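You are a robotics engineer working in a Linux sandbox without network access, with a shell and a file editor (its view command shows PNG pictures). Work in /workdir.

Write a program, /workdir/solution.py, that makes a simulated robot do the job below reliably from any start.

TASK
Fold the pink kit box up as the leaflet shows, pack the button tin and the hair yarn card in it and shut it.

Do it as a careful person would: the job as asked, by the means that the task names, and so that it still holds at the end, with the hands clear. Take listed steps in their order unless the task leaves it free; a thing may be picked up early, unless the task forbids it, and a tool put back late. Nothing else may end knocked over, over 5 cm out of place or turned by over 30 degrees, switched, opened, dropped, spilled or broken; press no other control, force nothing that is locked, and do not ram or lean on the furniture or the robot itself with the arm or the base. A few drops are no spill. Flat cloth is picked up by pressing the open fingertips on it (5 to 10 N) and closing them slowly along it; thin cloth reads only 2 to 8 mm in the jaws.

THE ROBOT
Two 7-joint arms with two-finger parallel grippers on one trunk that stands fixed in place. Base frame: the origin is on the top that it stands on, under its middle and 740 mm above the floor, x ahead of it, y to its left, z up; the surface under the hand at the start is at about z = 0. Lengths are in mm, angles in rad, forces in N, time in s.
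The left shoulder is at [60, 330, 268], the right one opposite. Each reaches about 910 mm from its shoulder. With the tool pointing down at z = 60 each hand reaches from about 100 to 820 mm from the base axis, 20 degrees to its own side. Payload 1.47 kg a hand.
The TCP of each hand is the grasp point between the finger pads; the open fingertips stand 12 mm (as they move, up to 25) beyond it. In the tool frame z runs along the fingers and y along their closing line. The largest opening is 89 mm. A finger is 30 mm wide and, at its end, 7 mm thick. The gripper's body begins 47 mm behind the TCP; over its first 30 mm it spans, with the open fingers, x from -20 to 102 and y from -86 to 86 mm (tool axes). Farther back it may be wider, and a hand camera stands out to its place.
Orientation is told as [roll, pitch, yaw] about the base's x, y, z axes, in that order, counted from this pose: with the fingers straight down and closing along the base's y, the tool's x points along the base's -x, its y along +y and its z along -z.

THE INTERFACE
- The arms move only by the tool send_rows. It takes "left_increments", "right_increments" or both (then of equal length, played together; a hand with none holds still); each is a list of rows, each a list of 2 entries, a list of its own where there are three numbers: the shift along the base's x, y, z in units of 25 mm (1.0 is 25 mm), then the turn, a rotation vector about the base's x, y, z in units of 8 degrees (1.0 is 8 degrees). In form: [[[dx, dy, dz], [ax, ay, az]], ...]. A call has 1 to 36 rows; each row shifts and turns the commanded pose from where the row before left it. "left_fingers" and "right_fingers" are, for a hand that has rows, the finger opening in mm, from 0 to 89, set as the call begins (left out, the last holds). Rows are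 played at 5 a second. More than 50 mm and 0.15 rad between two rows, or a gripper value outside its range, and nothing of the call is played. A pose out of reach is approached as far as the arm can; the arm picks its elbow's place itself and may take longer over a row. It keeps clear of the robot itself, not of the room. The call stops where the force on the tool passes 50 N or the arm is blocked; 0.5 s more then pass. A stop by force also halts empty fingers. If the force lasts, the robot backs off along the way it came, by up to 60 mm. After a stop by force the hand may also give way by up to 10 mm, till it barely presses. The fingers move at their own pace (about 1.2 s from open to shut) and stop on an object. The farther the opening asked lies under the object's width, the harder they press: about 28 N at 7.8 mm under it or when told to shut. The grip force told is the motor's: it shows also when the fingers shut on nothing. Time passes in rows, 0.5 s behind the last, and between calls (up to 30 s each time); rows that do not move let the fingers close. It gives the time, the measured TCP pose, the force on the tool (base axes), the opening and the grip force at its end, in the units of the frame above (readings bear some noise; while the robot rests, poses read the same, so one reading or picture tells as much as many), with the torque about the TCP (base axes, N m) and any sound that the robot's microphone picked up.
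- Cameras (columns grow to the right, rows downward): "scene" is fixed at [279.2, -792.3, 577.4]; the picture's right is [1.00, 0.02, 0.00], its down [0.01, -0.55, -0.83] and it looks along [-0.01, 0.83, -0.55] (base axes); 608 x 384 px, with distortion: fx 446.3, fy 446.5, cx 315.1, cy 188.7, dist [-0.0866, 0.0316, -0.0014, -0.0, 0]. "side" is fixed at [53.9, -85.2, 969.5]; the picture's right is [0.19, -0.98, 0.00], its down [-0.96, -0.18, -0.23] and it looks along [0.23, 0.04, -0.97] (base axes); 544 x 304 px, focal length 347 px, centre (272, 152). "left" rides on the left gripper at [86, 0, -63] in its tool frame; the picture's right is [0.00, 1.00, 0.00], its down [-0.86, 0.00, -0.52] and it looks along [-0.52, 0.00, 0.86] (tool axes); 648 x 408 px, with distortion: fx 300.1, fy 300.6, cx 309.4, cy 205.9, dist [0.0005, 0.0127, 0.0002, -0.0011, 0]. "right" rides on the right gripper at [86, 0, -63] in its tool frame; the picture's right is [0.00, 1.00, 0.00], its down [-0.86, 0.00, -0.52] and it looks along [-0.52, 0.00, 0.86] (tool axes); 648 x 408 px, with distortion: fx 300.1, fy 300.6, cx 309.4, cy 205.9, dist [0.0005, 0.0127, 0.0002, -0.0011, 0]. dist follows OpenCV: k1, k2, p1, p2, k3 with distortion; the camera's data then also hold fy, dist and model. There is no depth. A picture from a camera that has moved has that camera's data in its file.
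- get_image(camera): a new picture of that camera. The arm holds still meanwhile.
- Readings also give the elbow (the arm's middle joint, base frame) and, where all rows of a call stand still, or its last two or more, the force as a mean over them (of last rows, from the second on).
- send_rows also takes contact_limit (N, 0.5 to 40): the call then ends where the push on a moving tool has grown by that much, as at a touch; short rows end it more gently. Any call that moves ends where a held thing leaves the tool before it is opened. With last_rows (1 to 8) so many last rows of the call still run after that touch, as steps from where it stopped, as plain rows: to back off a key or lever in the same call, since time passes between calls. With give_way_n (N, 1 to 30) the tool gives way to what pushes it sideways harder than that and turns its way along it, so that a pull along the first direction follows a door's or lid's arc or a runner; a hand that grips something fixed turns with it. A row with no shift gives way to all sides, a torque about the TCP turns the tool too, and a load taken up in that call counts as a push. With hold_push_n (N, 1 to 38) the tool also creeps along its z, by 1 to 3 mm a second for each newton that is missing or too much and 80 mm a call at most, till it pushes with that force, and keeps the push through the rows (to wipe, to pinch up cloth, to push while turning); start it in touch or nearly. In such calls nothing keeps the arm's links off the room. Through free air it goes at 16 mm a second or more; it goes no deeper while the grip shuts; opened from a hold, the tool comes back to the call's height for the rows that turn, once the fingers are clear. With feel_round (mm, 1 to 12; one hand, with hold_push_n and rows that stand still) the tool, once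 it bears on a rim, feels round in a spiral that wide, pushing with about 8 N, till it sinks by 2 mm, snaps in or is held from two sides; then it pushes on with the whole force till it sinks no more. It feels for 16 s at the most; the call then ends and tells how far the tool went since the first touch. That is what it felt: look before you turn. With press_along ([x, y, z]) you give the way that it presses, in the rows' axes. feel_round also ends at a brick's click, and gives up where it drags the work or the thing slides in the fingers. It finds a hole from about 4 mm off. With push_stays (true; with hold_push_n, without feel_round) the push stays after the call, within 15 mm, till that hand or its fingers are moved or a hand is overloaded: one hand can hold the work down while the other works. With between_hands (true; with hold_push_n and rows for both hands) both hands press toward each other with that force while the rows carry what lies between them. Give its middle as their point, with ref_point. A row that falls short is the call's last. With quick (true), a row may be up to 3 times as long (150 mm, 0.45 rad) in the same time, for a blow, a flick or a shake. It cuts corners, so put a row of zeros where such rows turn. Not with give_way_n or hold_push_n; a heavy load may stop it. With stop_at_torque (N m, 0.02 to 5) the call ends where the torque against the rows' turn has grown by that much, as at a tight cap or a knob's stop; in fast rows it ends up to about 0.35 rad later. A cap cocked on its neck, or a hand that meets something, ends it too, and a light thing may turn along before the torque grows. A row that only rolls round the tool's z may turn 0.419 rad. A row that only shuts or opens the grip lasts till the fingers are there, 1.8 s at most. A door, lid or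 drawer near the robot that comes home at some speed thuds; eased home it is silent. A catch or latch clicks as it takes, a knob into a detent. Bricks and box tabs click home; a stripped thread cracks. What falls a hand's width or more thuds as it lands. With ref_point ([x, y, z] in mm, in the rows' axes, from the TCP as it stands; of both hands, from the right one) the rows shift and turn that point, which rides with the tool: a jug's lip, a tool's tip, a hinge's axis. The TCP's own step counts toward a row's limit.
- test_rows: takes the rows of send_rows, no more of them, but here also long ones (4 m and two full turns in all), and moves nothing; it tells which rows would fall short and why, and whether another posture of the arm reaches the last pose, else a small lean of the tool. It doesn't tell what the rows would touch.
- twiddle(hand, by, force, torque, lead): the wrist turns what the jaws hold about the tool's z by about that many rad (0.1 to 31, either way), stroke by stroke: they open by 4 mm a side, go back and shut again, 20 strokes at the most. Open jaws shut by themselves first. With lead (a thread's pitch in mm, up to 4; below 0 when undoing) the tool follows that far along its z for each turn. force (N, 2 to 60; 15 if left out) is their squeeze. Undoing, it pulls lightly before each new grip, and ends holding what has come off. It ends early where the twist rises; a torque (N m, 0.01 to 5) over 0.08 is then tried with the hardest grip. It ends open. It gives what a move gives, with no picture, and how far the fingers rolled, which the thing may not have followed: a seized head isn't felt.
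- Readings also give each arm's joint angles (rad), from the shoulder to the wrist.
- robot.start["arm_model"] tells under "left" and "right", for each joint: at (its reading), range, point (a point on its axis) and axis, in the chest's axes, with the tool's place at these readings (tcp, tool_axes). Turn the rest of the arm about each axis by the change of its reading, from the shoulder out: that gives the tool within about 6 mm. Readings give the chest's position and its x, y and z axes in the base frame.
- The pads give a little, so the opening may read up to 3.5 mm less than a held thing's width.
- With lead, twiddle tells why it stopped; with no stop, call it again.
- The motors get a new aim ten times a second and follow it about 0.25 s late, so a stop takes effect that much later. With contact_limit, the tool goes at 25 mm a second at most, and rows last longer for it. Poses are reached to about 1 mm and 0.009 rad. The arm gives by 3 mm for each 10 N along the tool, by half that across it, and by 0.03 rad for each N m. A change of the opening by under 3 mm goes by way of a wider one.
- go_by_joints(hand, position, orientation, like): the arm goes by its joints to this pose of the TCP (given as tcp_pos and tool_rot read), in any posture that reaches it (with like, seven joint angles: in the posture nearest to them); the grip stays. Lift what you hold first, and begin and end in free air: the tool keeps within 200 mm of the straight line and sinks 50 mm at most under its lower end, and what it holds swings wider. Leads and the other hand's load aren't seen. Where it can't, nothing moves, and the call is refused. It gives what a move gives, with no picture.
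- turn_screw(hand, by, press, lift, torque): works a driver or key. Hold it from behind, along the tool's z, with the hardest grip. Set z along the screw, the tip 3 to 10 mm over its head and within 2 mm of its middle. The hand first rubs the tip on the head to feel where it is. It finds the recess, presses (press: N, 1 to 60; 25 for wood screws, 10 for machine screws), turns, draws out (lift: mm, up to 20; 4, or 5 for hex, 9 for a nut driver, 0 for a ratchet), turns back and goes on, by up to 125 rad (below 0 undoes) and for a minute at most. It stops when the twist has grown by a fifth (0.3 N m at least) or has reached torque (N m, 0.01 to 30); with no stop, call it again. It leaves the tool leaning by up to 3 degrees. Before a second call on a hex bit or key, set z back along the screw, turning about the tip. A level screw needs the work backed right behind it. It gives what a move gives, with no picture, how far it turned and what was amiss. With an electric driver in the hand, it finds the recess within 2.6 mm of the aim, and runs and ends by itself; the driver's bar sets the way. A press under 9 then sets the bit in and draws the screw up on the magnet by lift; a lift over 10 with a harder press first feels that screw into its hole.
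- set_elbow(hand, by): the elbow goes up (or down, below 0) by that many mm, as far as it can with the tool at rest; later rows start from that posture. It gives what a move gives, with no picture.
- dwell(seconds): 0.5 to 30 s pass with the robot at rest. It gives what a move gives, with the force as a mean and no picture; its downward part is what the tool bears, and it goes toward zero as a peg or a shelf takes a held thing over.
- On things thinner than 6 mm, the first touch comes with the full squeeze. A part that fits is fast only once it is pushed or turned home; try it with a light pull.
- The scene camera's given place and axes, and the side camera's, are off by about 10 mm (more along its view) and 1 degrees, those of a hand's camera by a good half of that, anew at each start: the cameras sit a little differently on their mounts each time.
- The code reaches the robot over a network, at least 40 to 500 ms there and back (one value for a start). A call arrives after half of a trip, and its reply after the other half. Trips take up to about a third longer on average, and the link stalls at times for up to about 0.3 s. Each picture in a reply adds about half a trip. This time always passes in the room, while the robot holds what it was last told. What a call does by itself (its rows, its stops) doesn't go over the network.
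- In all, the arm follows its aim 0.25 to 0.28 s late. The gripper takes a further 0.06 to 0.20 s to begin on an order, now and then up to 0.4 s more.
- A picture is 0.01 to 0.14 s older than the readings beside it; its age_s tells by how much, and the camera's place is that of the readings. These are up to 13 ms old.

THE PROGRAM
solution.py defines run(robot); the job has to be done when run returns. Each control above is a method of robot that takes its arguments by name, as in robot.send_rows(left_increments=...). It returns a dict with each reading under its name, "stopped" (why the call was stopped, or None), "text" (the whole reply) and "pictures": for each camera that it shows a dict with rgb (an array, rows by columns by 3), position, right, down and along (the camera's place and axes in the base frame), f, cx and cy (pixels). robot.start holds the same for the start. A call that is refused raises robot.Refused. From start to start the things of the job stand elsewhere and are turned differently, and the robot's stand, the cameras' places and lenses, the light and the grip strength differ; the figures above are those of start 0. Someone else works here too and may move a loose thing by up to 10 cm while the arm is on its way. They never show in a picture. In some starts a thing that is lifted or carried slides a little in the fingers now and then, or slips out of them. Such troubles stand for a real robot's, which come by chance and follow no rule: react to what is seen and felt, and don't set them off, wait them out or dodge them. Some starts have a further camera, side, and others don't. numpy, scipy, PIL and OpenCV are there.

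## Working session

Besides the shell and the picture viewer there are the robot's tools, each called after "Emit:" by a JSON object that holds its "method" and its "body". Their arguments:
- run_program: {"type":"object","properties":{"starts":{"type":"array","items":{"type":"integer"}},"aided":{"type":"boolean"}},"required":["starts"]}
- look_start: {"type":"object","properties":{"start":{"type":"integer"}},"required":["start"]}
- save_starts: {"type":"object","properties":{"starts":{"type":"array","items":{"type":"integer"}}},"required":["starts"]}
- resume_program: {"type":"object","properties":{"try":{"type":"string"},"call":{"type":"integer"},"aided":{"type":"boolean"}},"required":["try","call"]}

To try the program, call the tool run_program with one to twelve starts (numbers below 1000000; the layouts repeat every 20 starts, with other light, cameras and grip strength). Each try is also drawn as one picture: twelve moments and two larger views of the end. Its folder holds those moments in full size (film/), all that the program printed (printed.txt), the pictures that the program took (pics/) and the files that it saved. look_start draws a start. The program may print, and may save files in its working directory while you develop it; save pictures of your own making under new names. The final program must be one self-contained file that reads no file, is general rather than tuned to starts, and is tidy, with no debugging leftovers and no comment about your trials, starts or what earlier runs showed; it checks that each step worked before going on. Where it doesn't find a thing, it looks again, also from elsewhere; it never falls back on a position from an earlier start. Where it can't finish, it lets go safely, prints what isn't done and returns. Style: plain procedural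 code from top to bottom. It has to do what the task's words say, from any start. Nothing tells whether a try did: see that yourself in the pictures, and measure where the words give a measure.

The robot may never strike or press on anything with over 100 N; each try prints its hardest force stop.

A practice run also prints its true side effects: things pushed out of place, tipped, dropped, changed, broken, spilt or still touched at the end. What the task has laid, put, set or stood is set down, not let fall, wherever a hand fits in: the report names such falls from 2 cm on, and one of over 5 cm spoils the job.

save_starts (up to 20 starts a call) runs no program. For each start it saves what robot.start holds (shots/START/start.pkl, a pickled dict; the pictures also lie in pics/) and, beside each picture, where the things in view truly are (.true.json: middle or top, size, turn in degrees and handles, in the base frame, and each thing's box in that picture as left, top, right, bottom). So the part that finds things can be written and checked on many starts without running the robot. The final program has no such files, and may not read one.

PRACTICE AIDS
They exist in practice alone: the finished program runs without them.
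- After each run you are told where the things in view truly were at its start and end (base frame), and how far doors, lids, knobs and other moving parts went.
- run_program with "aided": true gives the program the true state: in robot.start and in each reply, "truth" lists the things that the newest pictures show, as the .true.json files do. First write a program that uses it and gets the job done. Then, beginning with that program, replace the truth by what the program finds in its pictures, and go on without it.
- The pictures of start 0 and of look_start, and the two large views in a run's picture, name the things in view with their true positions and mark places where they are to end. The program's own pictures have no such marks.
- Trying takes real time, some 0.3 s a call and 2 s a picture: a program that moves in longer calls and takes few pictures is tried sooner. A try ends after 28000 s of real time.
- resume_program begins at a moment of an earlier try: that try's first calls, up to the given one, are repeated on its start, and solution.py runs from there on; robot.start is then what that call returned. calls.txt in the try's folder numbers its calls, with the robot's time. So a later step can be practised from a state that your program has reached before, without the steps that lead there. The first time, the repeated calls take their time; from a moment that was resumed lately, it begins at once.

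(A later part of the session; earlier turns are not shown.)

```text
truly, at the start (base frame, mm): pink kit box middle [289.0, 3.0, 2.0], turned -177.0 degrees; button tin middle [488.0, 99.0, 10.0], turned 29.0 degrees; pink kit box inside top [289.0, 1.0, 3.0], turned -177.0 degrees; hair yarn card middle [484.0, -70.0, 10.0], turned -103.0 degrees; pink kit box left lid wing middle [390.0, -189.0, 2.0], turned to 0.0 degrees (shut 90.0, open 0.0); pink kit box left back ear middle [394.0, -90.0, 2.0], turned to 0.0 degrees (shut 90.0, open 0.0); pink kit box lid middle [300.0, -192.0, 2.0], turned to 0.0 degrees (shut 90.0, open 0.0); kit box leaflet middle [678.0, -152.0, 133.0], turned -99.0 degrees; pink kit box back wall middle [295.0, -97.0, 2.0], turned to -0.0 degrees (shut 90.0, open 0.0); pink kit box left side middle [389.0, 9.0, 2.0], turned to -0.0 degrees (shut 90.0, open 0.0); pink kit box lid flap middle [306.0, -282.0, 2.0], turned to 0.0 degrees (shut 90.0, open 0.0); pink kit box left front ear middle [382.0, 111.0, 2.0], turned to -0.0 degrees (shut 90.0, open 0.0); thread guide ring middle [315.0, 260.0, 6.0], turned -99.0 degrees; pink kit box inner wall middle [279.0, 156.0, 2.0], turned to 0.0 degrees (shut 90.0, open 0.0); pink kit box wall top middle [281.0, 130.0, 2.0], turned to -0.0 degrees (shut 90.0, open 0.0); thick mast rod middle [445.0, 345.0, 54.0], turned -99.0 degrees
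truly, at the end (base frame, mm): pink kit box middle [339.0, -38.0, 2.0], turned -171.0 degrees; button tin middle [308.0, -44.0, 13.0], turned 37.0 degrees; pink kit box inside top [339.0, -40.0, 3.0], turned -171.0 degrees; hair yarn card middle [362.0, -37.0, 13.0], turned -81.0 degrees; white mast rod middle [499.0, 337.0, 53.0], turned -99.0 degrees; thick mast rod middle [445.0, 345.0, 54.0], turned -99.0 degrees; thumb nut middle [440.0, 255.0, 8.0], turned -99.0 degrees; spool pin middle [390.0, 354.0, 40.0], turned -99.0 degrees; spool pin middle [346.0, 361.0, 40.0], turned -99.0 degrees; pin block middle [400.0, 352.0, 10.0], turned -99.0 degrees; thread guide ring middle [315.0, 260.0, 6.0], turned -99.0 degrees; spool pin middle [301.0, 368.0, 40.0], turned -99.0 degrees; pink kit box left front ear middle [375.0, 41.0, 25.0], turned to 89.6 degrees (shut 90.0, open 0.0); pink kit box wall top middle [328.0, 34.0, 49.0], turned to 89.5 degrees (shut 90.0, open 0.0); pink kit box front wall middle [327.0, 38.0, 25.0], turned to 89.4 degrees (shut 90.0, open 0.0); pink kit box inner wall middle [329.0, 31.0, 25.0], turned to 89.6 degrees (shut 90.0, open 0.0)
truly, parts that move: pink kit box left lid wing turns from 90 (shut) to 0 (open) degrees: 0 at the start, 0 to 153.6 on the way, 87.8 at the end; pink kit box left back ear turns from 90 (shut) to 0 (open) degrees: 0 at the start, -75 to 159.8 on the way, 89.4 at the end; pink kit box lid turns from 90 (shut) to 0 (open) degrees: 0 at the start, -0.5 to 95.2 on the way, 95 at the end; pink kit box back wall turns from 90 (shut) to 0 (open) degrees: -0 at the start, -1.4 to 90.5 on the way, 87.5 at the end; pink kit box left side turns from 90 (shut) to 0 (open) degrees: -0 at the start, -0 to 159.9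 on the way, 90.1 at the end; pink kit box lid flap turns from 90 (shut) to 0 (open) degrees: 0 at the start, 0 to 136 on the way, 84.6 at the end; pink kit box left front ear turns from 90 (shut) to 0 (open) degrees: -0 at the start, -75 to 157.8 on the way, 89.6 at the end; pink kit box inner wall turns from 90 (shut) to 0 (open) degrees: 0 at the start, 0 to 137 on the way, 89.6 at the end
The box is folded, packed and shut.

start 32: the program ran to its end; ended at 1335 s after 639 calls; force stops 0; side effects: none; picture: runs/053_start32/film.png
truly, at the start (base frame, mm): pink kit box middle [302.0, -106.0, 2.0], turned 164.0 degrees; button tin middle [517.0, 5.0, 10.0], turned 136.0 degrees; pink kit box inside top [302.0, -108.0, 3.0], turned 164.0 degrees; hair yarn card middle [491.0, -230.0, 10.0], turned -124.0 degrees; thumb nut middle [440.0, 184.0, 8.0], turned -99.0 degrees; pink kit box left front ear middle [427.0, -36.0, 2.0], turned to -0.0 degrees (shut 90.0, open 0.0); pink kit box inner wall middle [345.0, 41.0, 2.0], turned to 0.0 degrees (shut 90.0, open 0.0); pink kit box wall top middle [338.0, 16.0, 2.0], turned to -0.0 degrees (shut 90.0, open 0.0); white mast rod middle [499.0, 266.0, 53.0], turned -99.0 degrees; thick mast rod middle [445.0, 275.0, 54.0], turned -99.0 degrees; pink kit box front wall middle [331.0, -10.0, 2.0], turned to -0.0 degrees (shut 90.0, open 0.0); spool pin middle [390.0, 283.0, 40.0], turned -99.0 degrees; thread guide ring middle [315.0, 189.0, 6.0], turned -99.0 degrees; pink kit box left lid wing middle [333.0, -322.0, 2.0], turned to 0.0 degrees (shut 90.0, open 0.0); pink kit box left back ear middle [370.0, -230.0, 2.0], turned to 0.0 degrees (shut 90.0, open 0.0); spool pin middle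 [346.0, 290.0, 40.0], turned -99.0 degrees
truly, at the end (base frame, mm): pink kit box middle [337.0, -35.0, 2.0], turned -171.0 degrees; button tin middle [306.0, -42.0, 13.0], turned 144.0 degrees; pink kit box inside top [337.0, -37.0, 3.0], turned -171.0 degrees; hair yarn card middle [360.0, -37.0, 13.0], turned 99.0 degrees; white mast rod middle [499.0, 266.0, 53.0], turned -99.0 degrees; thick mast rod middle [445.0, 275.0, 54.0], turned -99.0 degrees; spool pin middle [390.0, 283.0, 40.0], turned -99.0 degrees; thumb nut middle [440.0, 184.0, 8.0], turned -99.0 degrees; spool pin middle [346.0, 290.0, 40.0], turned -99.0 degrees; pin block middle [400.0, 282.0, 10.0], turned -99.0 degrees; spool pin middle [301.0, 297.0, 40.0], turned -99.0 degrees; thread guide ring middle [315.0, 189.0, 6.0], turned -99.0 degrees; pink kit box left front ear middle [372.0, 45.0, 25.0], turned to 89.6 degrees (shut 90.0, open 0.0); thread stand base middle [395.0, 439.0, 14.0], turned -99.0 degrees; pink kit box wall top middle [325.0, 37.0, 49.0], turned to 88.1 degrees (shut 90.0, open 0.0); kit box leaflet middle [678.0, -223.0, 133.0], turned -99.0 degrees
truly, parts that move: pink kit box left front ear turns from 90 (shut) to 0 (open) degrees: -0 at the start, -73.5 to 161.1 on the way, 89.6 at the end; pink kit box inner wall turns from 90 (shut) to 0 (open) degrees: 0 at the start, 0 to 130 on the way, 91 at the end; pink kit box wall top turns from 90 (shut) to 0 (open) degrees: -0 at the start, -1 to 89.6 on the way, 88.1 at the end; pink kit box front wall turns from 90 (shut) to 0 (open) degrees: -0 at the start, -0.1 to 90.7 on the way, 89.4 at the end; pink kit box left lid wing turns from 90 (shut) to 0 (open) degrees: 0 at the start, 0 to 154.8 on the way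, 87.7 at the end; pink kit box left back ear turns from 90 (shut) to 0 (open) degrees: 0 at the start, -73.5 to 158.7 on the way, 89.4 at the end; pink kit box lid turns from 90 (shut) to 0 (open) degrees: 0 at the start, -0.7 to 93.7 on the way, 93.5 at the end; pink kit box right front ear turns from 90 (shut) to 0 (open) degrees: -0 at the start, -72.3 to 161.3 on the way, 89.6 at the end
The box is folded, packed and shut.

start 35: the program ran to its end; ended at 1308 s after 693 calls; force stops 0; side effects: none; picture: runs/053_start35/film.png
truly, at the start (base frame, mm): pink kit box middle [302.0, -9.0, 2.0], turned 149.0 degrees; button tin middle [506.0, 140.0, 10.0], turned -28.0 degrees; pink kit box inside top [301.0, -10.0, 3.0], turned 149.0 degrees; hair yarn card middle [508.0, -44.0, 10.0], turned -85.0 degrees; pink kit box left back ear middle [337.0, -146.0, 2.0], turned to 0.0 degrees (shut 90.0, open 0.0); pink kit box left side middle [388.0, -60.0, 2.0], turned to -0.0 degrees (shut 90.0, open 0.0); thick mast rod middle [445.0, 345.0, 54.0], turned -99.0 degrees; pink kit box left lid wing middle [278.0, -225.0, 2.0], turned to 0.0 degrees (shut 90.0, open 0.0); kit box leaflet middle [678.0, -152.0, 133.0], turned -99.0 degrees; spool pin middle [390.0, 354.0, 40.0], turned -99.0 degrees; white mast rod middle [499.0, 337.0, 53.0], turned -99.0 degrees; thumb nut middle [440.0, 255.0, 8.0], turned -99.0 degrees; spool pin middle [346.0, 361.0, 40.0], turned -99.0 degrees; pink kit box back wall middle [251.0, -95.0, 2.0], turned to -0.0 degrees (shut 90.0, open 0.0); thread guide ring middle [315.0, 260.0, 6.0], turned -99.0 degrees; spool pin middle [301.0, 368.0, 40.0], turned -99.0 degrees
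truly, at the end (base frame, mm): pink kit box middle [338.0, -38.0, 2.0], turned -171.0 degrees; button tin middle [304.0, -44.0, 13.0], turned -18.0 degrees; pink kit box inside top [338.0, -39.0, 3.0], turned -171.0 degrees; hair yarn card middle [361.0, -37.0, 13.0], turned -81.0 degrees; white mast rod middle [499.0, 337.0, 53.0], turned -99.0 degrees; thick mast rod middle [445.0, 345.0, 54.0], turned -99.0 degrees; thumb nut middle [440.0, 255.0, 8.0], turned -99.0 degrees; spool pin middle [390.0, 354.0, 40.0], turned -99.0 degrees; spool pin middle [346.0, 361.0, 40.0], turned -99.0 degrees; pin block middle [400.0, 352.0, 10.0], turned -99.0 degrees; thread guide ring middle [315.0, 260.0, 6.0], turned -99.0 degrees; spool pin middle [301.0, 368.0, 40.0], turned -99.0 degrees; pink kit box left front ear middle [374.0, 42.0, 25.0], turned to 89.6 degrees (shut 90.0, open 0.0); pink kit box wall top middle [327.0, 35.0, 49.0], turned to 88.0 degrees (shut 90.0, open 0.0); pink kit box front wall middle [326.0, 38.0, 25.0], turned to 89.4 degrees (shut 90.0, open 0.0); pink kit box inner wall middle [327.0, 31.0, 26.0], turned to 91.2 degrees (shut 90.0, open 0.0)
truly, parts that move: pink kit box left back ear turns from 90 (shut) to 0 (open) degrees: 0 at the start, -73.9 to 161.6 on the way, 89.4 at the end; pink kit box left side turns from 90 (shut) to 0 (open) degrees: -0 at the start, -0 to 159.5 on the way, 89.5 at the end; pink kit box left lid wing turns from 90 (shut) to 0 (open) degrees: 0 at the start, 0 to 158.2 on the way, 90.5 at the end; pink kit box back wall turns from 90 (shut) to 0 (open) degrees: -0 at the start, -1.3 to 90.5 on the way, 87.4 at the end; pink kit box inner wall turns from 90 (shut) to 0 (open) degrees: 0 at the start, 0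 to 125.4 on the way, 91.2 at the end; pink kit box wall top turns from 90 (shut) to 0 (open) degrees: -0 at the start, -1 to 89.6 on the way, 88 at the end; pink kit box front wall turns from 90 (shut) to 0 (open) degrees: -0 at the start, -0.1 to 90.7 on the way, 89.4 at the end; pink kit box left front ear turns from 90 (shut) to 0 (open) degrees: -0 at the start, -73.9 to 158.3 on the way, 89.6 at the end
The box is folded, packed and shut.
```

```bash
cd /workdir; cp solution.py old/sol_053.py; grep -h MOVED runs/053*/log.txt | head; awk '/STAGE 3/{f=1} f' runs/053_start24/log.txt | grep -v -E "press/nudge|lift_edge/nudge|go_home|NEAR|SPOT" | cut -c1-210 | sed 's/stopped in row//; s/the force on the tool changed by as much as was asked; the/CONTACT/' | tail -130
```

```text
  MOVED [1..30] spool pin [240.0, 326.0, 40.0] -> [284.0, 319.0, 40.0]
  MOVED [35..38] spool pin [284.0, 319.0, 40.0] -> [240.0, 326.0, 40.0]
  MOVED [51..52] spool pin [240.0, 326.0, 40.0] -> [284.0, 319.0, 40.0]
  MOVED [70..73] spool pin [284.0, 319.0, 40.0] -> [240.0, 326.0, 40.0]
  MOVED [73..531] spool pin [240.0, 326.0, 40.0] -> [195.0, 333.0, 40.0]
  MOVED [531..578] spool pin [195.0, 333.0, 40.0] -> [240.0, 326.0, 40.0]
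  MOVED [578..638] spool pin [240.0, 326.0, 40.0] -> [284.0, 319.0, 40.0]
  MOVED [660..668] spool pin [284.0, 319.0, 40.0] -> [240.0, 326.0, 40.0]
  MOVED [1..3] spool pin [275.0, 361.0, 40.0] -> [231.0, 368.0, 40.0]
  MOVED [3..34] spool pin [231.0, 368.0, 40.0] -> [320.0, 354.0, 40.0]
[262] hold/bear_down | r 0.6 -56.4 7.9 F -0.1 0.6 1.8 STOP  3 (right hand): CONTACT   fbe=84.8 fs=90.6
[263] bear_down/nudge | r 1.1 -56.0 6.6 F -6.9 -4.0 23.3   
[264] hold/bear_down | r 1.4 -55.9 6.4 F -8.6 -3.3 30.3   fs=91.4
[265] bend_front_ears/hover | l -0.5 130.4 110.8 F -0.0 -0.2 -0.2 j 0.3 -0.2 0.6   
  FIT [266] confirm l 309.4 -100.1 2.3 err 1.4 2.8 0.0 ag 0.89 n121 d0.21 | 
[267] bend_ear/hover | l 128.0 104.0 58.1 F 0.5 -0.2 0.0 j 0.2 0.3 0.5   
[268] bend_ear/lower | l 126.1 101.4 11.2 F -0.1 -0.9 -0.1   
[269] bend_front_ears/bend_ear | l 67.0 109.8 18.0 F 0.6 0.3 -0.1   ffe=41.5
[270] bend_front_ears/bend_ear | l 41.0 95.2 20.8 F 0.1 0.8 -0.2   ffe=79.8
[271] bend_front_ears/bend_ear | l 31.4 63.1 14.3 F 0.2 0.4 0.0   ffe=123.8
[272] bend_front_ears/bend_ear | l 32.2 39.2 14.2 F -0.7 -0.0 0.3   ffe=146.1
[273] bend_front_ears/bend_ear | l 44.4 34.1 13.1 F -0.2 -0.1 -0.2   ffe=161.4
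[274] bend_front_ears/bend_ear | l 24.8 28.6 75.2 F 0.1 0.8 0.3   ffe=86.1
[275] bend_ear/hover | l -127.9 103.0 59.9 F -0.2 -0.4 0.6 j 0.4 -0.1 0.8   
[276] bend_ear/lower | l -129.7 103.1 11.1 F -0.2 -1.1 0.7   
[277] bend_front_ears/bend_ear | l -112.8 107.7 11.2 F -0.2 0.1 0.2 POSTURE 0.5 0.0 0.7 2.7 -0.1 0.4 -1.9 z557   nfe=-26.0
[278] bend_front_ears/bend_ear | l -66.6 110.9 18.2 F -0.7 0.4 -0.5   nfe=39.8
[279] bend_front_ears/bend_ear | l -41.6 94.7 21.3 F -0.1 0.7 -0.2   nfe=80.0 ns=91.9
[280] bend_front_ears/bend_ear | l -30.4 63.0 14.3 F 0.2 0.2 0.3   nfe=123.3 ns=90.7
[281] bend_front_ears/bend_ear | l -32.3 39.7 14.3 F 0.5 0.4 0.0   nfe=145.3 ns=88.0
[282] bend_front_ears/bend_ear | l -44.6 33.7 13.8 F 0.3 0.2 0.1   nfe=160.9 ns=85.2
[283] bend_front_ears/bend_ear | l -25.2 29.0 74.2 F -0.3 -0.7 -0.3   fbe=84.1 nfe=85.9 ns=77.1
[284] fold_ears/rise | l -25.3 29.0 89.8 F 0.1 -0.4 -1.1   
[286] fold_ears/rise | r -2.6 -56.2 83.4 F 0.3 -0.0 -0.3   
[289] look_down/hover | l 84.4 -1.9 193.9 F -0.3 -0.6 0.6 j 0.4 0.7 0.5   
  FIT [290] inspect l 310.0 -102.6 2.7 err 0.3 0.4 0.3 ag 0.97 n282 d0.18 fs 91.1(91.1)+-0.2 ns 79.6(77.1)+-0.3 | 
  FIT [290] inspect l 310.0 -102.6 2.7 err 0.3 0.4 0.3 ag 0.97 n282 d0.18 fs 91.1(91.1)+-0.2 ns 79.6(77.1)+-0.3 | 
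[291] hold/hover | l -0.1 134.1 71.1 F 0.0 0.1 -0.1 j 0.3 -0.1 0.6   
[292] hold/lower | l 0.5 134.9 10.4 F 0.3 0.1 -0.6 POSTURE 0.3 0.1 0.6 2.7 0.2 0.3 -2.5 z557   
[293] hold/bear_down | l 0.7 135.3 3.6 F -0.2 1.1 2.3 POSTURE 0.3 0.1 0.6 2.7 0.2 0.2 -2.4 z555 STOP  4 (left hand): CONTACT c  
[294] bear_down/nudge | l 0.8 135.2 2.8 F -4.1 4.4 14.9 POSTURE 0.3 0.1 0.5 2.7 0.2 0.2 -2.4 z554   
[297] hold/bear_down | l 1.2 134.8 2.5 F -7.9 9.6 29.8 POSTURE 0.3 0.1 0.6 2.7 0.2 0.2 -2.4 z554   
[298] bend_back_ears/hover | r 58.8 -101.0 108.9 F -0.1 0.3 -0.2 j 0.3 -0.3 0.1   
  FIT [299] confirm r 310.4 -105.6 2.9 err -0.6 -1.3 0.5 ag 0.89 n88 d0.35 | 
[300] square_side/hover | r 114.9 -18.8 61.3 F 0.7 0.5 0.2 j 0.3 0.1 0.2   
[301] square_side/lower | r 116.5 -21.3 29.1 F 0.8 -0.1 0.1   
[302] bend_back_ears/square_side | r 92.6 -19.8 30.5 F 2.2 -1.1 -0.3   
[303] bend_back_ears/square_side | r 108.4 -20.4 75.1 F -1.2 -0.3 0.4   
[304] bend_ear/hover | r -137.6 -102.3 60.4 F -0.7 -0.1 0.1 j 0.4 -0.6 0.1 POSTURE 0.4 -0.6 0.1 3.0 0.3 1.1 -2.8 z547   
[305] bend_ear/lower | r -135.5 -103.1 13.9 F -0.3 0.0 0.1 POSTURE 0.5 -0.4 0.1 3.0 0.3 0.8 -2.9 z559   
[306] bend_back_ears/bend_ear | r -107.4 -110.2 14.9 F -0.2 -0.2 -0.1 POSTURE 0.4 -0.3 0.1 3.0 0.2 0.8 -2.9 z562   nbe=9.1 ns=80.5
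[307] bend_back_ears/bend_ear | r -76.4 -109.7 20.1 F -0.2 -0.4 0.3 POSTURE 0.4 -0.3 0.1 2.9 0.2 0.8 -2.9 z562   nbe=38.2 ns=91.9
[308] bend_back_ears/bend_ear | r -41.5 -94.7 23.4 F 0.5 -0.6 0.0   nbe=82.6
[309] bend_back_ears/bend_ear | r -30.8 -62.9 13.1 F -0.0 -0.6 0.4 POSTURE 0.4 -0.2 0.2 2.9 0.1 0.4 -2.7 z564   nbe=125.1 ns=91.2
[310] bend_back_ears/bend_ear | r -32.1 -40.0 14.0 F 0.4 -0.2 0.2   nbe=145.4 ns=87.6
[311] bend_back_ears/bend_ear | r -45.5 -34.4 14.0 F -0.2 -0.1 -0.4 POSTURE 0.5 -0.2 0.3 2.9 0.1 0.4 -2.6 z566   nbe=161.1 ns=84.3
[312] bend_back_ears/bend_ear | r -24.4 -28.3 75.6 F -0.0 -0.4 -0.2   nbe=85.7
[313] square_side/hover | r -114.5 -21.0 58.7 F -0.7 0.1 0.2 j 0.6 -0.6 0.4 POSTURE 0.6 -0.6 0.4 3.0 0.3 0.7 -2.5 z541   
[314] square_side/lower | r -114.6 -19.0 30.8 F -0.7 0.3 0.2 POSTURE 0.6 -0.5 0.4 3.0 0.3 0.6 -2.5 z552   
[315] bend_back_ears/square_side | r -91.7 -21.0 29.3 F -2.5 -0.3 0.2 POSTURE 0.6 -0.4 0.4 3.0 0.3 0.5 -2.5 z556   ns=92.0
[316] bend_back_ears/square_side | r -110.6 -19.8 75.0 F 0.4 0.1 -0.4 POSTURE 0.6 -0.7 0.4 3.0 0.3 0.8 -2.5 z531   ns=91.3
[317] fold_ears/rise | r -109.4 -19.0 91.0 F -0.3 -0.4 -0.7 POSTURE 0.6 -0.7 0.4 3.0 0.3 0.9 -2.5 z525   
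[319] fold_ears/rise | l -1.7 136.5 79.5 F -0.3 0.4 -0.5   
[320] look_down/hover | l 86.7 -3.2 192.6 F 0.2 -0.1 -0.0 j 0.4 0.7 0.5   
  FIT [321] inspect l 312.2 -104.8 2.6 err 0.2 0.2 0.3 ag 0.97 n286 d0.18 fs 90.9(91.0)+-0.2 ns 93.0(91.3)+-0.3 | 
  FIT [321] inspect l 312.2 -104.8 2.6 err 0.2 0.2 0.3 ag 0.97 n286 d0.18 fs 90.9(91.0)+-0.2 ns 93.0(91.3)+-0.3 | 
  FIT ear far front ear 87.0 (86.0)
  FIT ear near front ear 86.0 (85.6)
  FIT ear far back ear 85.0 (84.0)
  FIT ear near back ear 86.0 (85.7)
STAGE 4 lock_front_wall at call 321 t=696.1 real 892 clock 05:11:38
[323] slide_box/hover | r 76.2 0.2 111.0 F -0.1 0.8 -0.4 w44.2 g0.0 j 0.3 -0.1 0.3   
  FIT [324] confirm r 309.4 -105.1 3.2 err -2.5 0.0 0.9 ag 0.97 n111 d0.29 | 
[325] slide_box/hover | r 77.1 -0.4 62.8 F 0.5 0.0 -0.1 w44.2 g0.0 j 0.3 0.0 0.3   
[326] slide_box/lower | r 77.5 -0.2 14.8 F -0.1 -0.6 1.7 w44.2 g0.2   
[327] slide_box/grip | r 77.1 -0.8 14.0 F -0.1 0.0 0.1 w2.5 g25.1   fs=89.6
[328] bring_box/slide_box | r 61.4 -1.4 16.2 F -1.1 0.2 -0.5 w2.5 g25.2   
[329] slide_box/grip | r 77.1 -0.0 17.3 F -0.3 0.1 -0.0 w44.7 g0.1   
[330] bring_box/rise | r 75.5 -0.0 90.5 F -0.3 -0.5 0.0 w44.7 g0.0   
[332] look_down/hover | l 72.2 -29.0 194.1 F -0.1 -0.4 -0.2 j 0.4 0.7 0.6   
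  FIT [333] inspect l 295.0 -102.9 0.1 err 0.4 0.4 0.3 ag 0.95 n258 d0.14 | 
[336] hold/hover | r -0.1 -15.5 71.1 F 0.0 0.2 -0.1 j 0.5 -0.2 0.1   
[337] hold/lower | r -0.2 -13.9 11.6 F -0.6 -1.1 0.6   
[338] hold/bear_down | r 0.6 -13.8 6.4 F -0.2 0.0 1.8 STOP  3 (right hand): CONTACT   
[339] bear_down/nudge | r 0.6 -13.9 5.6 F -4.8 -2.1 14.4   
[341] hold/bear_down | r 0.9 -13.8 5.3 F -9.3 -5.3 30.0   
[343] raise_front_wall/hover | l 15.2 195.5 109.9 F -0.4 -0.5 -0.3 j -0.1 -0.4 0.8   
  FIT [344] confirm l 298.5 -101.3 0.2 err 1.9 0.9 0.1 ag 0.94 n108 d0.33 | 
[345] raise_front_wall/hover | l 15.3 196.7 29.2 F 0.5 -0.0 -0.2 j -0.3 -0.1 1.0   
[346] raise_front_wall/lower | l 14.5 196.0 4.6 F -0.3 -0.1 -0.2 POSTURE -0.3 0.1 1.0 2.7 -0.1 0.4 2.4 z558   
[366] make_front_wall/raise_front_wall | l 15.6 200.8 43.9 F -0.1 -0.2 0.7   iw=21.1 wt=6.3 fw=-0.0
[367] raise_front_wall/lower | l 14.8 195.4 4.5 F 0.8 -0.5 0.1 POSTURE -0.3 0.1 1.1 2.7 -0.2 0.4 2.5 z559   
[368] make_front_wall/raise_front_wall | l 16.0 186.2 4.7 F -0.2 0.4 0.2 POSTURE -0.3 0.1 1.0 2.7 -0.2 0.4 2.5 z554   
[369] make_front_wall/raise_front_wall | l 14.8 179.8 17.7 F -1.6 1.4 -0.1   iw=29.2 wt=10.1 fw=2.4
[370] make_front_wall/raise_front_wall | l 14.7 172.5 32.8 F -0.5 0.7 0.0   iw=31.3 wt=11.8 fw=9.6
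[371] make_front_wall/raise_front_wall | l 15.3 161.9 47.4 F 0.7 1.8 -0.1   iw=37.5 wt=15.0 fw=14.3
[372] make_front_wall/raise_front_wall | l 15.3 147.1 56.1 F -0.3 2.7 0.8   iw=45.9 wt=18.2 fw=19.8
[373] make_front_wall/raise_front_wall | l 15.6 130.3 63.4 F -0.1 4.2 0.9   iw=54.4 wt=21.5 fw=28.1 ns=90.3
[374] make_front_wall/raise_front_wall | l 14.7 91.2 65.0 F 0.2 1.6 1.6   iw=73.6 wt=22.7 fw=53.2 ns=89.1 nfe=86.8
[375] make_front_wall/raise_front_wall | l 14.2 67.6 61.3 F -0.2 1.1 2.1   iw=74.3 wt=21.3 fw=74.4 ffe=88.4 fs=88.7 nfe=88.4
[376] make_front_wall/raise_front_wall | l 14.9 141.0 73.9 F -0.6 -0.6 0.0   iw=39.5 wt=9.8 fw=35.2 ffe=86.1 nfe=85.7
[377] make_front_wall/roll_inner_wall | l 39.9 169.1 73.8 F -0.7 -0.4 -0.1 w50.1 g0.1   
[378] make_front_wall/roll_inner_wall | l 37.6 59.0 37.4 F 1.5 -1.4 3.2 w50.8 g1.6   ffe=90.0 wt=21.0 iw=81.3 fw=90.5 ns=88.2 nfe=90.0
[379] make_front_wall/roll_inner_wall | l 38.3 60.3 29.7 F 1.3 -0.4 1.8 w45.3 g0.9   ffe=89.2 wt=20.2 iw=99.9 fw=85.7 nfe=89.2
[380] make_front_wall/roll_inner_wall | l 37.1 65.1 23.4 F 0.6 6.3 0.4 w44.3 g14.0   ffe=87.4 iw=68.2 wt=6.0 fw=65.4 nfe=87.4
[381] make_front_wall/roll_inner_wall | l 36.5 66.5 22.2 F 1.2 8.5 1.4 w43.7 g20.3   wt=1.8 fw=70.2 iw=70.8
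[382] make_front_wall/roll_inner_wall | l 36.5 65.5 21.2 F 0.3 5.4 0.3 w43.3 g19.5   ffe=88.2 fw=74.2 nfe=88.2
[383] make_front_wall/roll_inner_wall | l 36.7 65.5 20.5 F 1.1 2.3 0.1 w43.0 g18.9   wt=2.8 fw=77.0
[384] make_front_wall/roll_inner_wall | l 37.4 70.5 19.3 F 1.3 0.1 0.3 w42.6 g16.7   wt=7.5 fw=75.0 iw=71.8
[385] make_front_wall/roll_inner_wall | l 37.6 72.4 18.5 F 2.6 -2.8 -0.3 w42.8 g16.7   wt=9.7 fw=75.9 fs=88.0
[386] roll_inner_wall/rise | r -5.3 -14.5 64.7 F 0.2 0.1 -0.2   
[387] roll_inner_wall/grip | l 35.8 73.2 18.5 F -1.0 0.6 4.2 w42.8 g21.2   
[388] roll_inner_wall/grip | l 35.8 73.2 18.6 F -0.2 -0.2 0.5 w42.8 g21.5   
PRINT Setback: the inner wall is not pinched against the front wall
[389] lock_front_wall/rise | r -4.9 -13.3 90.1 F -0.6 0.0 0.4   
[391] lock_front_wall/rise | l 36.4 73.7 88.7 F 0.4 0.3 -0.4 w42.6 g21.6   wt=5.2 fw=73.1 iw=68.8 fs=86.7
[393] look_down/hover | l 75.2 -1.6 191.2 F -0.1 -0.4 -0.3 w6.3 g27.5 j 0.6 0.6 0.2   wt=-1.7 iw=8.5 fw=90.3 nbe=85.0 bw=-9.4 lid=-7.6
  FIT [394] inspect l 299.3 -102.6 0.2 err -59.7 -134.2 -13.3 ag 0.00 n0 d200.00 fw 0.0(90.3)+-30.0 wt 0.0(-1.7)+-30.0 iw 0.0(8.5)+-30.0 | 
  FIT [394] inspect l 357.5 10.6 -0.0 err 23.3 -37.7 -13.5 ag 0.20 n48 d1.04 fw 41.4(90.3)+-5.3 wt 2.6(-1.7)+-21.0 iw -4.0(8.5)+-24.0 | 
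  FIT [394] inspect l 357.5 9.5 -0.1 err 23.0 -38.8 -13.6 ag 0.20 n47 d1.02 fw 45.9(90.3)+-4.8 wt -4.0(-1.7)+-20.5 iw -4.0(8.5)+-20.3 | 
[395] look_down/hover | l 76.0 -29.5 250.4 F 0.2 -0.0 -0.5 w6.3 g27.5 j 0.7 0.7 0.2   
  FIT [396] inspect l 299.3 -102.6 0.2 err -19.0 -122.4 10.7 ag 0.00 n0 d200.00 fw 0.0(90.3)+-30.0 wt 0.0(-1.4)+-30.0 iw 0.0(8.4)+-30.0 | 
  FIT [396] inspect l 299.3 -102.6 0.2 err -19.0 -122.4 10.7 ag 0.00 n0 d200.00 fw 10.0(90.3)+-30.0 wt 10.0(-1.4)+-30.0 iw 0.0(8.4)+-30.0 | 
  FIT [396] inspect l 346.4 -1.1 1.2 err 8.8 -14.0 11.7 ag 0.22 n57 d1.27 fw 41.0(90.3)+-5.7 wt -2.4(-1.4)+-20.9 iw -4.0(8.4)+-21.1 | 
  FIT [396] inspect l 346.5 -3.0 1.2 err 9.2 -15.8 11.7 ag 0.22 n57 d1.25 fw 44.0(90.3)+-5.7 wt -4.0(-1.4)+-21.0 iw -4.0(8.4)+-20.8 | 
[397] look_down/hover | l 110.9 91.4 252.8 F 0.3 0.6 0.0 w6.3 g27.7 j 0.5 0.4 0.2   
  FIT [398] inspect l 299.3 -102.6 0.2 err 12.7 -249.7 22.7 ag 0.00 n0 d200.00 fw 0.0(90.3)+-30.0 wt 0.0(-1.4)+-30.0 iw 0.0(8.4)+-30.0 | 
  FIT [398] inspect l 299.3 -102.6 0.2 err 12.7 -249.7 22.7 ag 0.00 n0 d200.00 fw 93.0(90.3)+-30.0 wt 93.0(-1.4)+-30.0 iw 10.0(8.4)+-30.0 | 
  FIT [398] inspect l 381.3 94.6 1.0 err 13.1 -36.2 23.5 ag 0.20 n52 d1.18 fw 42.8(90.3)+-5.9 wt -4.0(-1.4)+-21.1 iw -4.0(8.4)+-21.4 | 
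  FIT [398] inspect l 382.4 32.1 1.0 err 38.0 -93.5 23.5 ag 0.19 n50 d2.38 fw 43.6(90.3)+-5.5 wt -4.0(-1.4)+-20.7 iw -4.0(8.4)+-20.9 | 
[399] look_down/hover | l 93.6 -2.8 249.8 F -0.2 -0.3 -0.7 w6.3 g27.7 j 0.7 0.4 0.2   
  FIT [400] inspect l 299.3 -102.6 0.2 err 62.3 71.2 178.7 ag 0.00 n0 d200.00 fw 0.0(90.3)+-30.0 wt 0.0(-1.3)+-30.0 iw 0.0(8.4)+-30.0 | 
  FIT [400] inspect l 299.3 -102.6 0.2 err 62.3 71.2 178.7 ag 0.00 n0 d200.00 fw 93.0(90.3)+-30.0 wt 93.0(-1.3)+-30.0 iw 0.0(8.4)+-30.0 | 
  FIT [400] inspect l 428.1 38.4 0.8 err -70.2 -66.4 179.3 ag 0.22 n60 d4.26 fw -4.0(90.3)+-18.0 wt 0.0(-1.3)+-30.0 iw 0.0(8.4)+-30.0 | 
  FIT [400] inspect l 427.9 42.6 0.6 err -70.1 -70.6 179.1 ag 0.25 n70 d4.10 fw 47.4(90.3)+-27.6 wt 0.0(-1.3)+-30.0 iw 0.0(8.4)+-30.0 | 
[401] look_down/hover | l 79.8 0.5 222.8 F -0.2 0.2 -0.6 w6.3 g27.3 j 0.6 0.6 0.2   
  FIT [402] inspect l 299.3 -102.6 0.2 err -25.7 -151.1 6.7 ag 0.00 n0 d200.00 fw 0.0(90.3)+-30.0 wt 0.0(-1.3)+-30.0 iw 0.0(8.4)+-30.0 | 
  FIT [402] inspect l 434.4 29.4 0.2 err 93.6 -4.6 6.7 ag 0.07 n19 d200.00 fw 0.0(90.3)+-30.0 wt 0.0(-1.3)+-30.0 iw 0.0(8.4)+-30.0 | 
  FIT [402] inspect l 437.1 -44.6 2.4 err 104.7 -77.9 8.9 ag 0.02 n5 d123.60 fw 50.9(90.3)+-25.8 wt -2.8(-1.3)+-28.0 iw -3.4(8.4)+-28.1 | 
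PRINT Stopped: the box is not seen as it should be. Not done: lock the front wall, fold the wings and the flap, raise the back wall, pack the tin and the yarn card, shut the lid.
```

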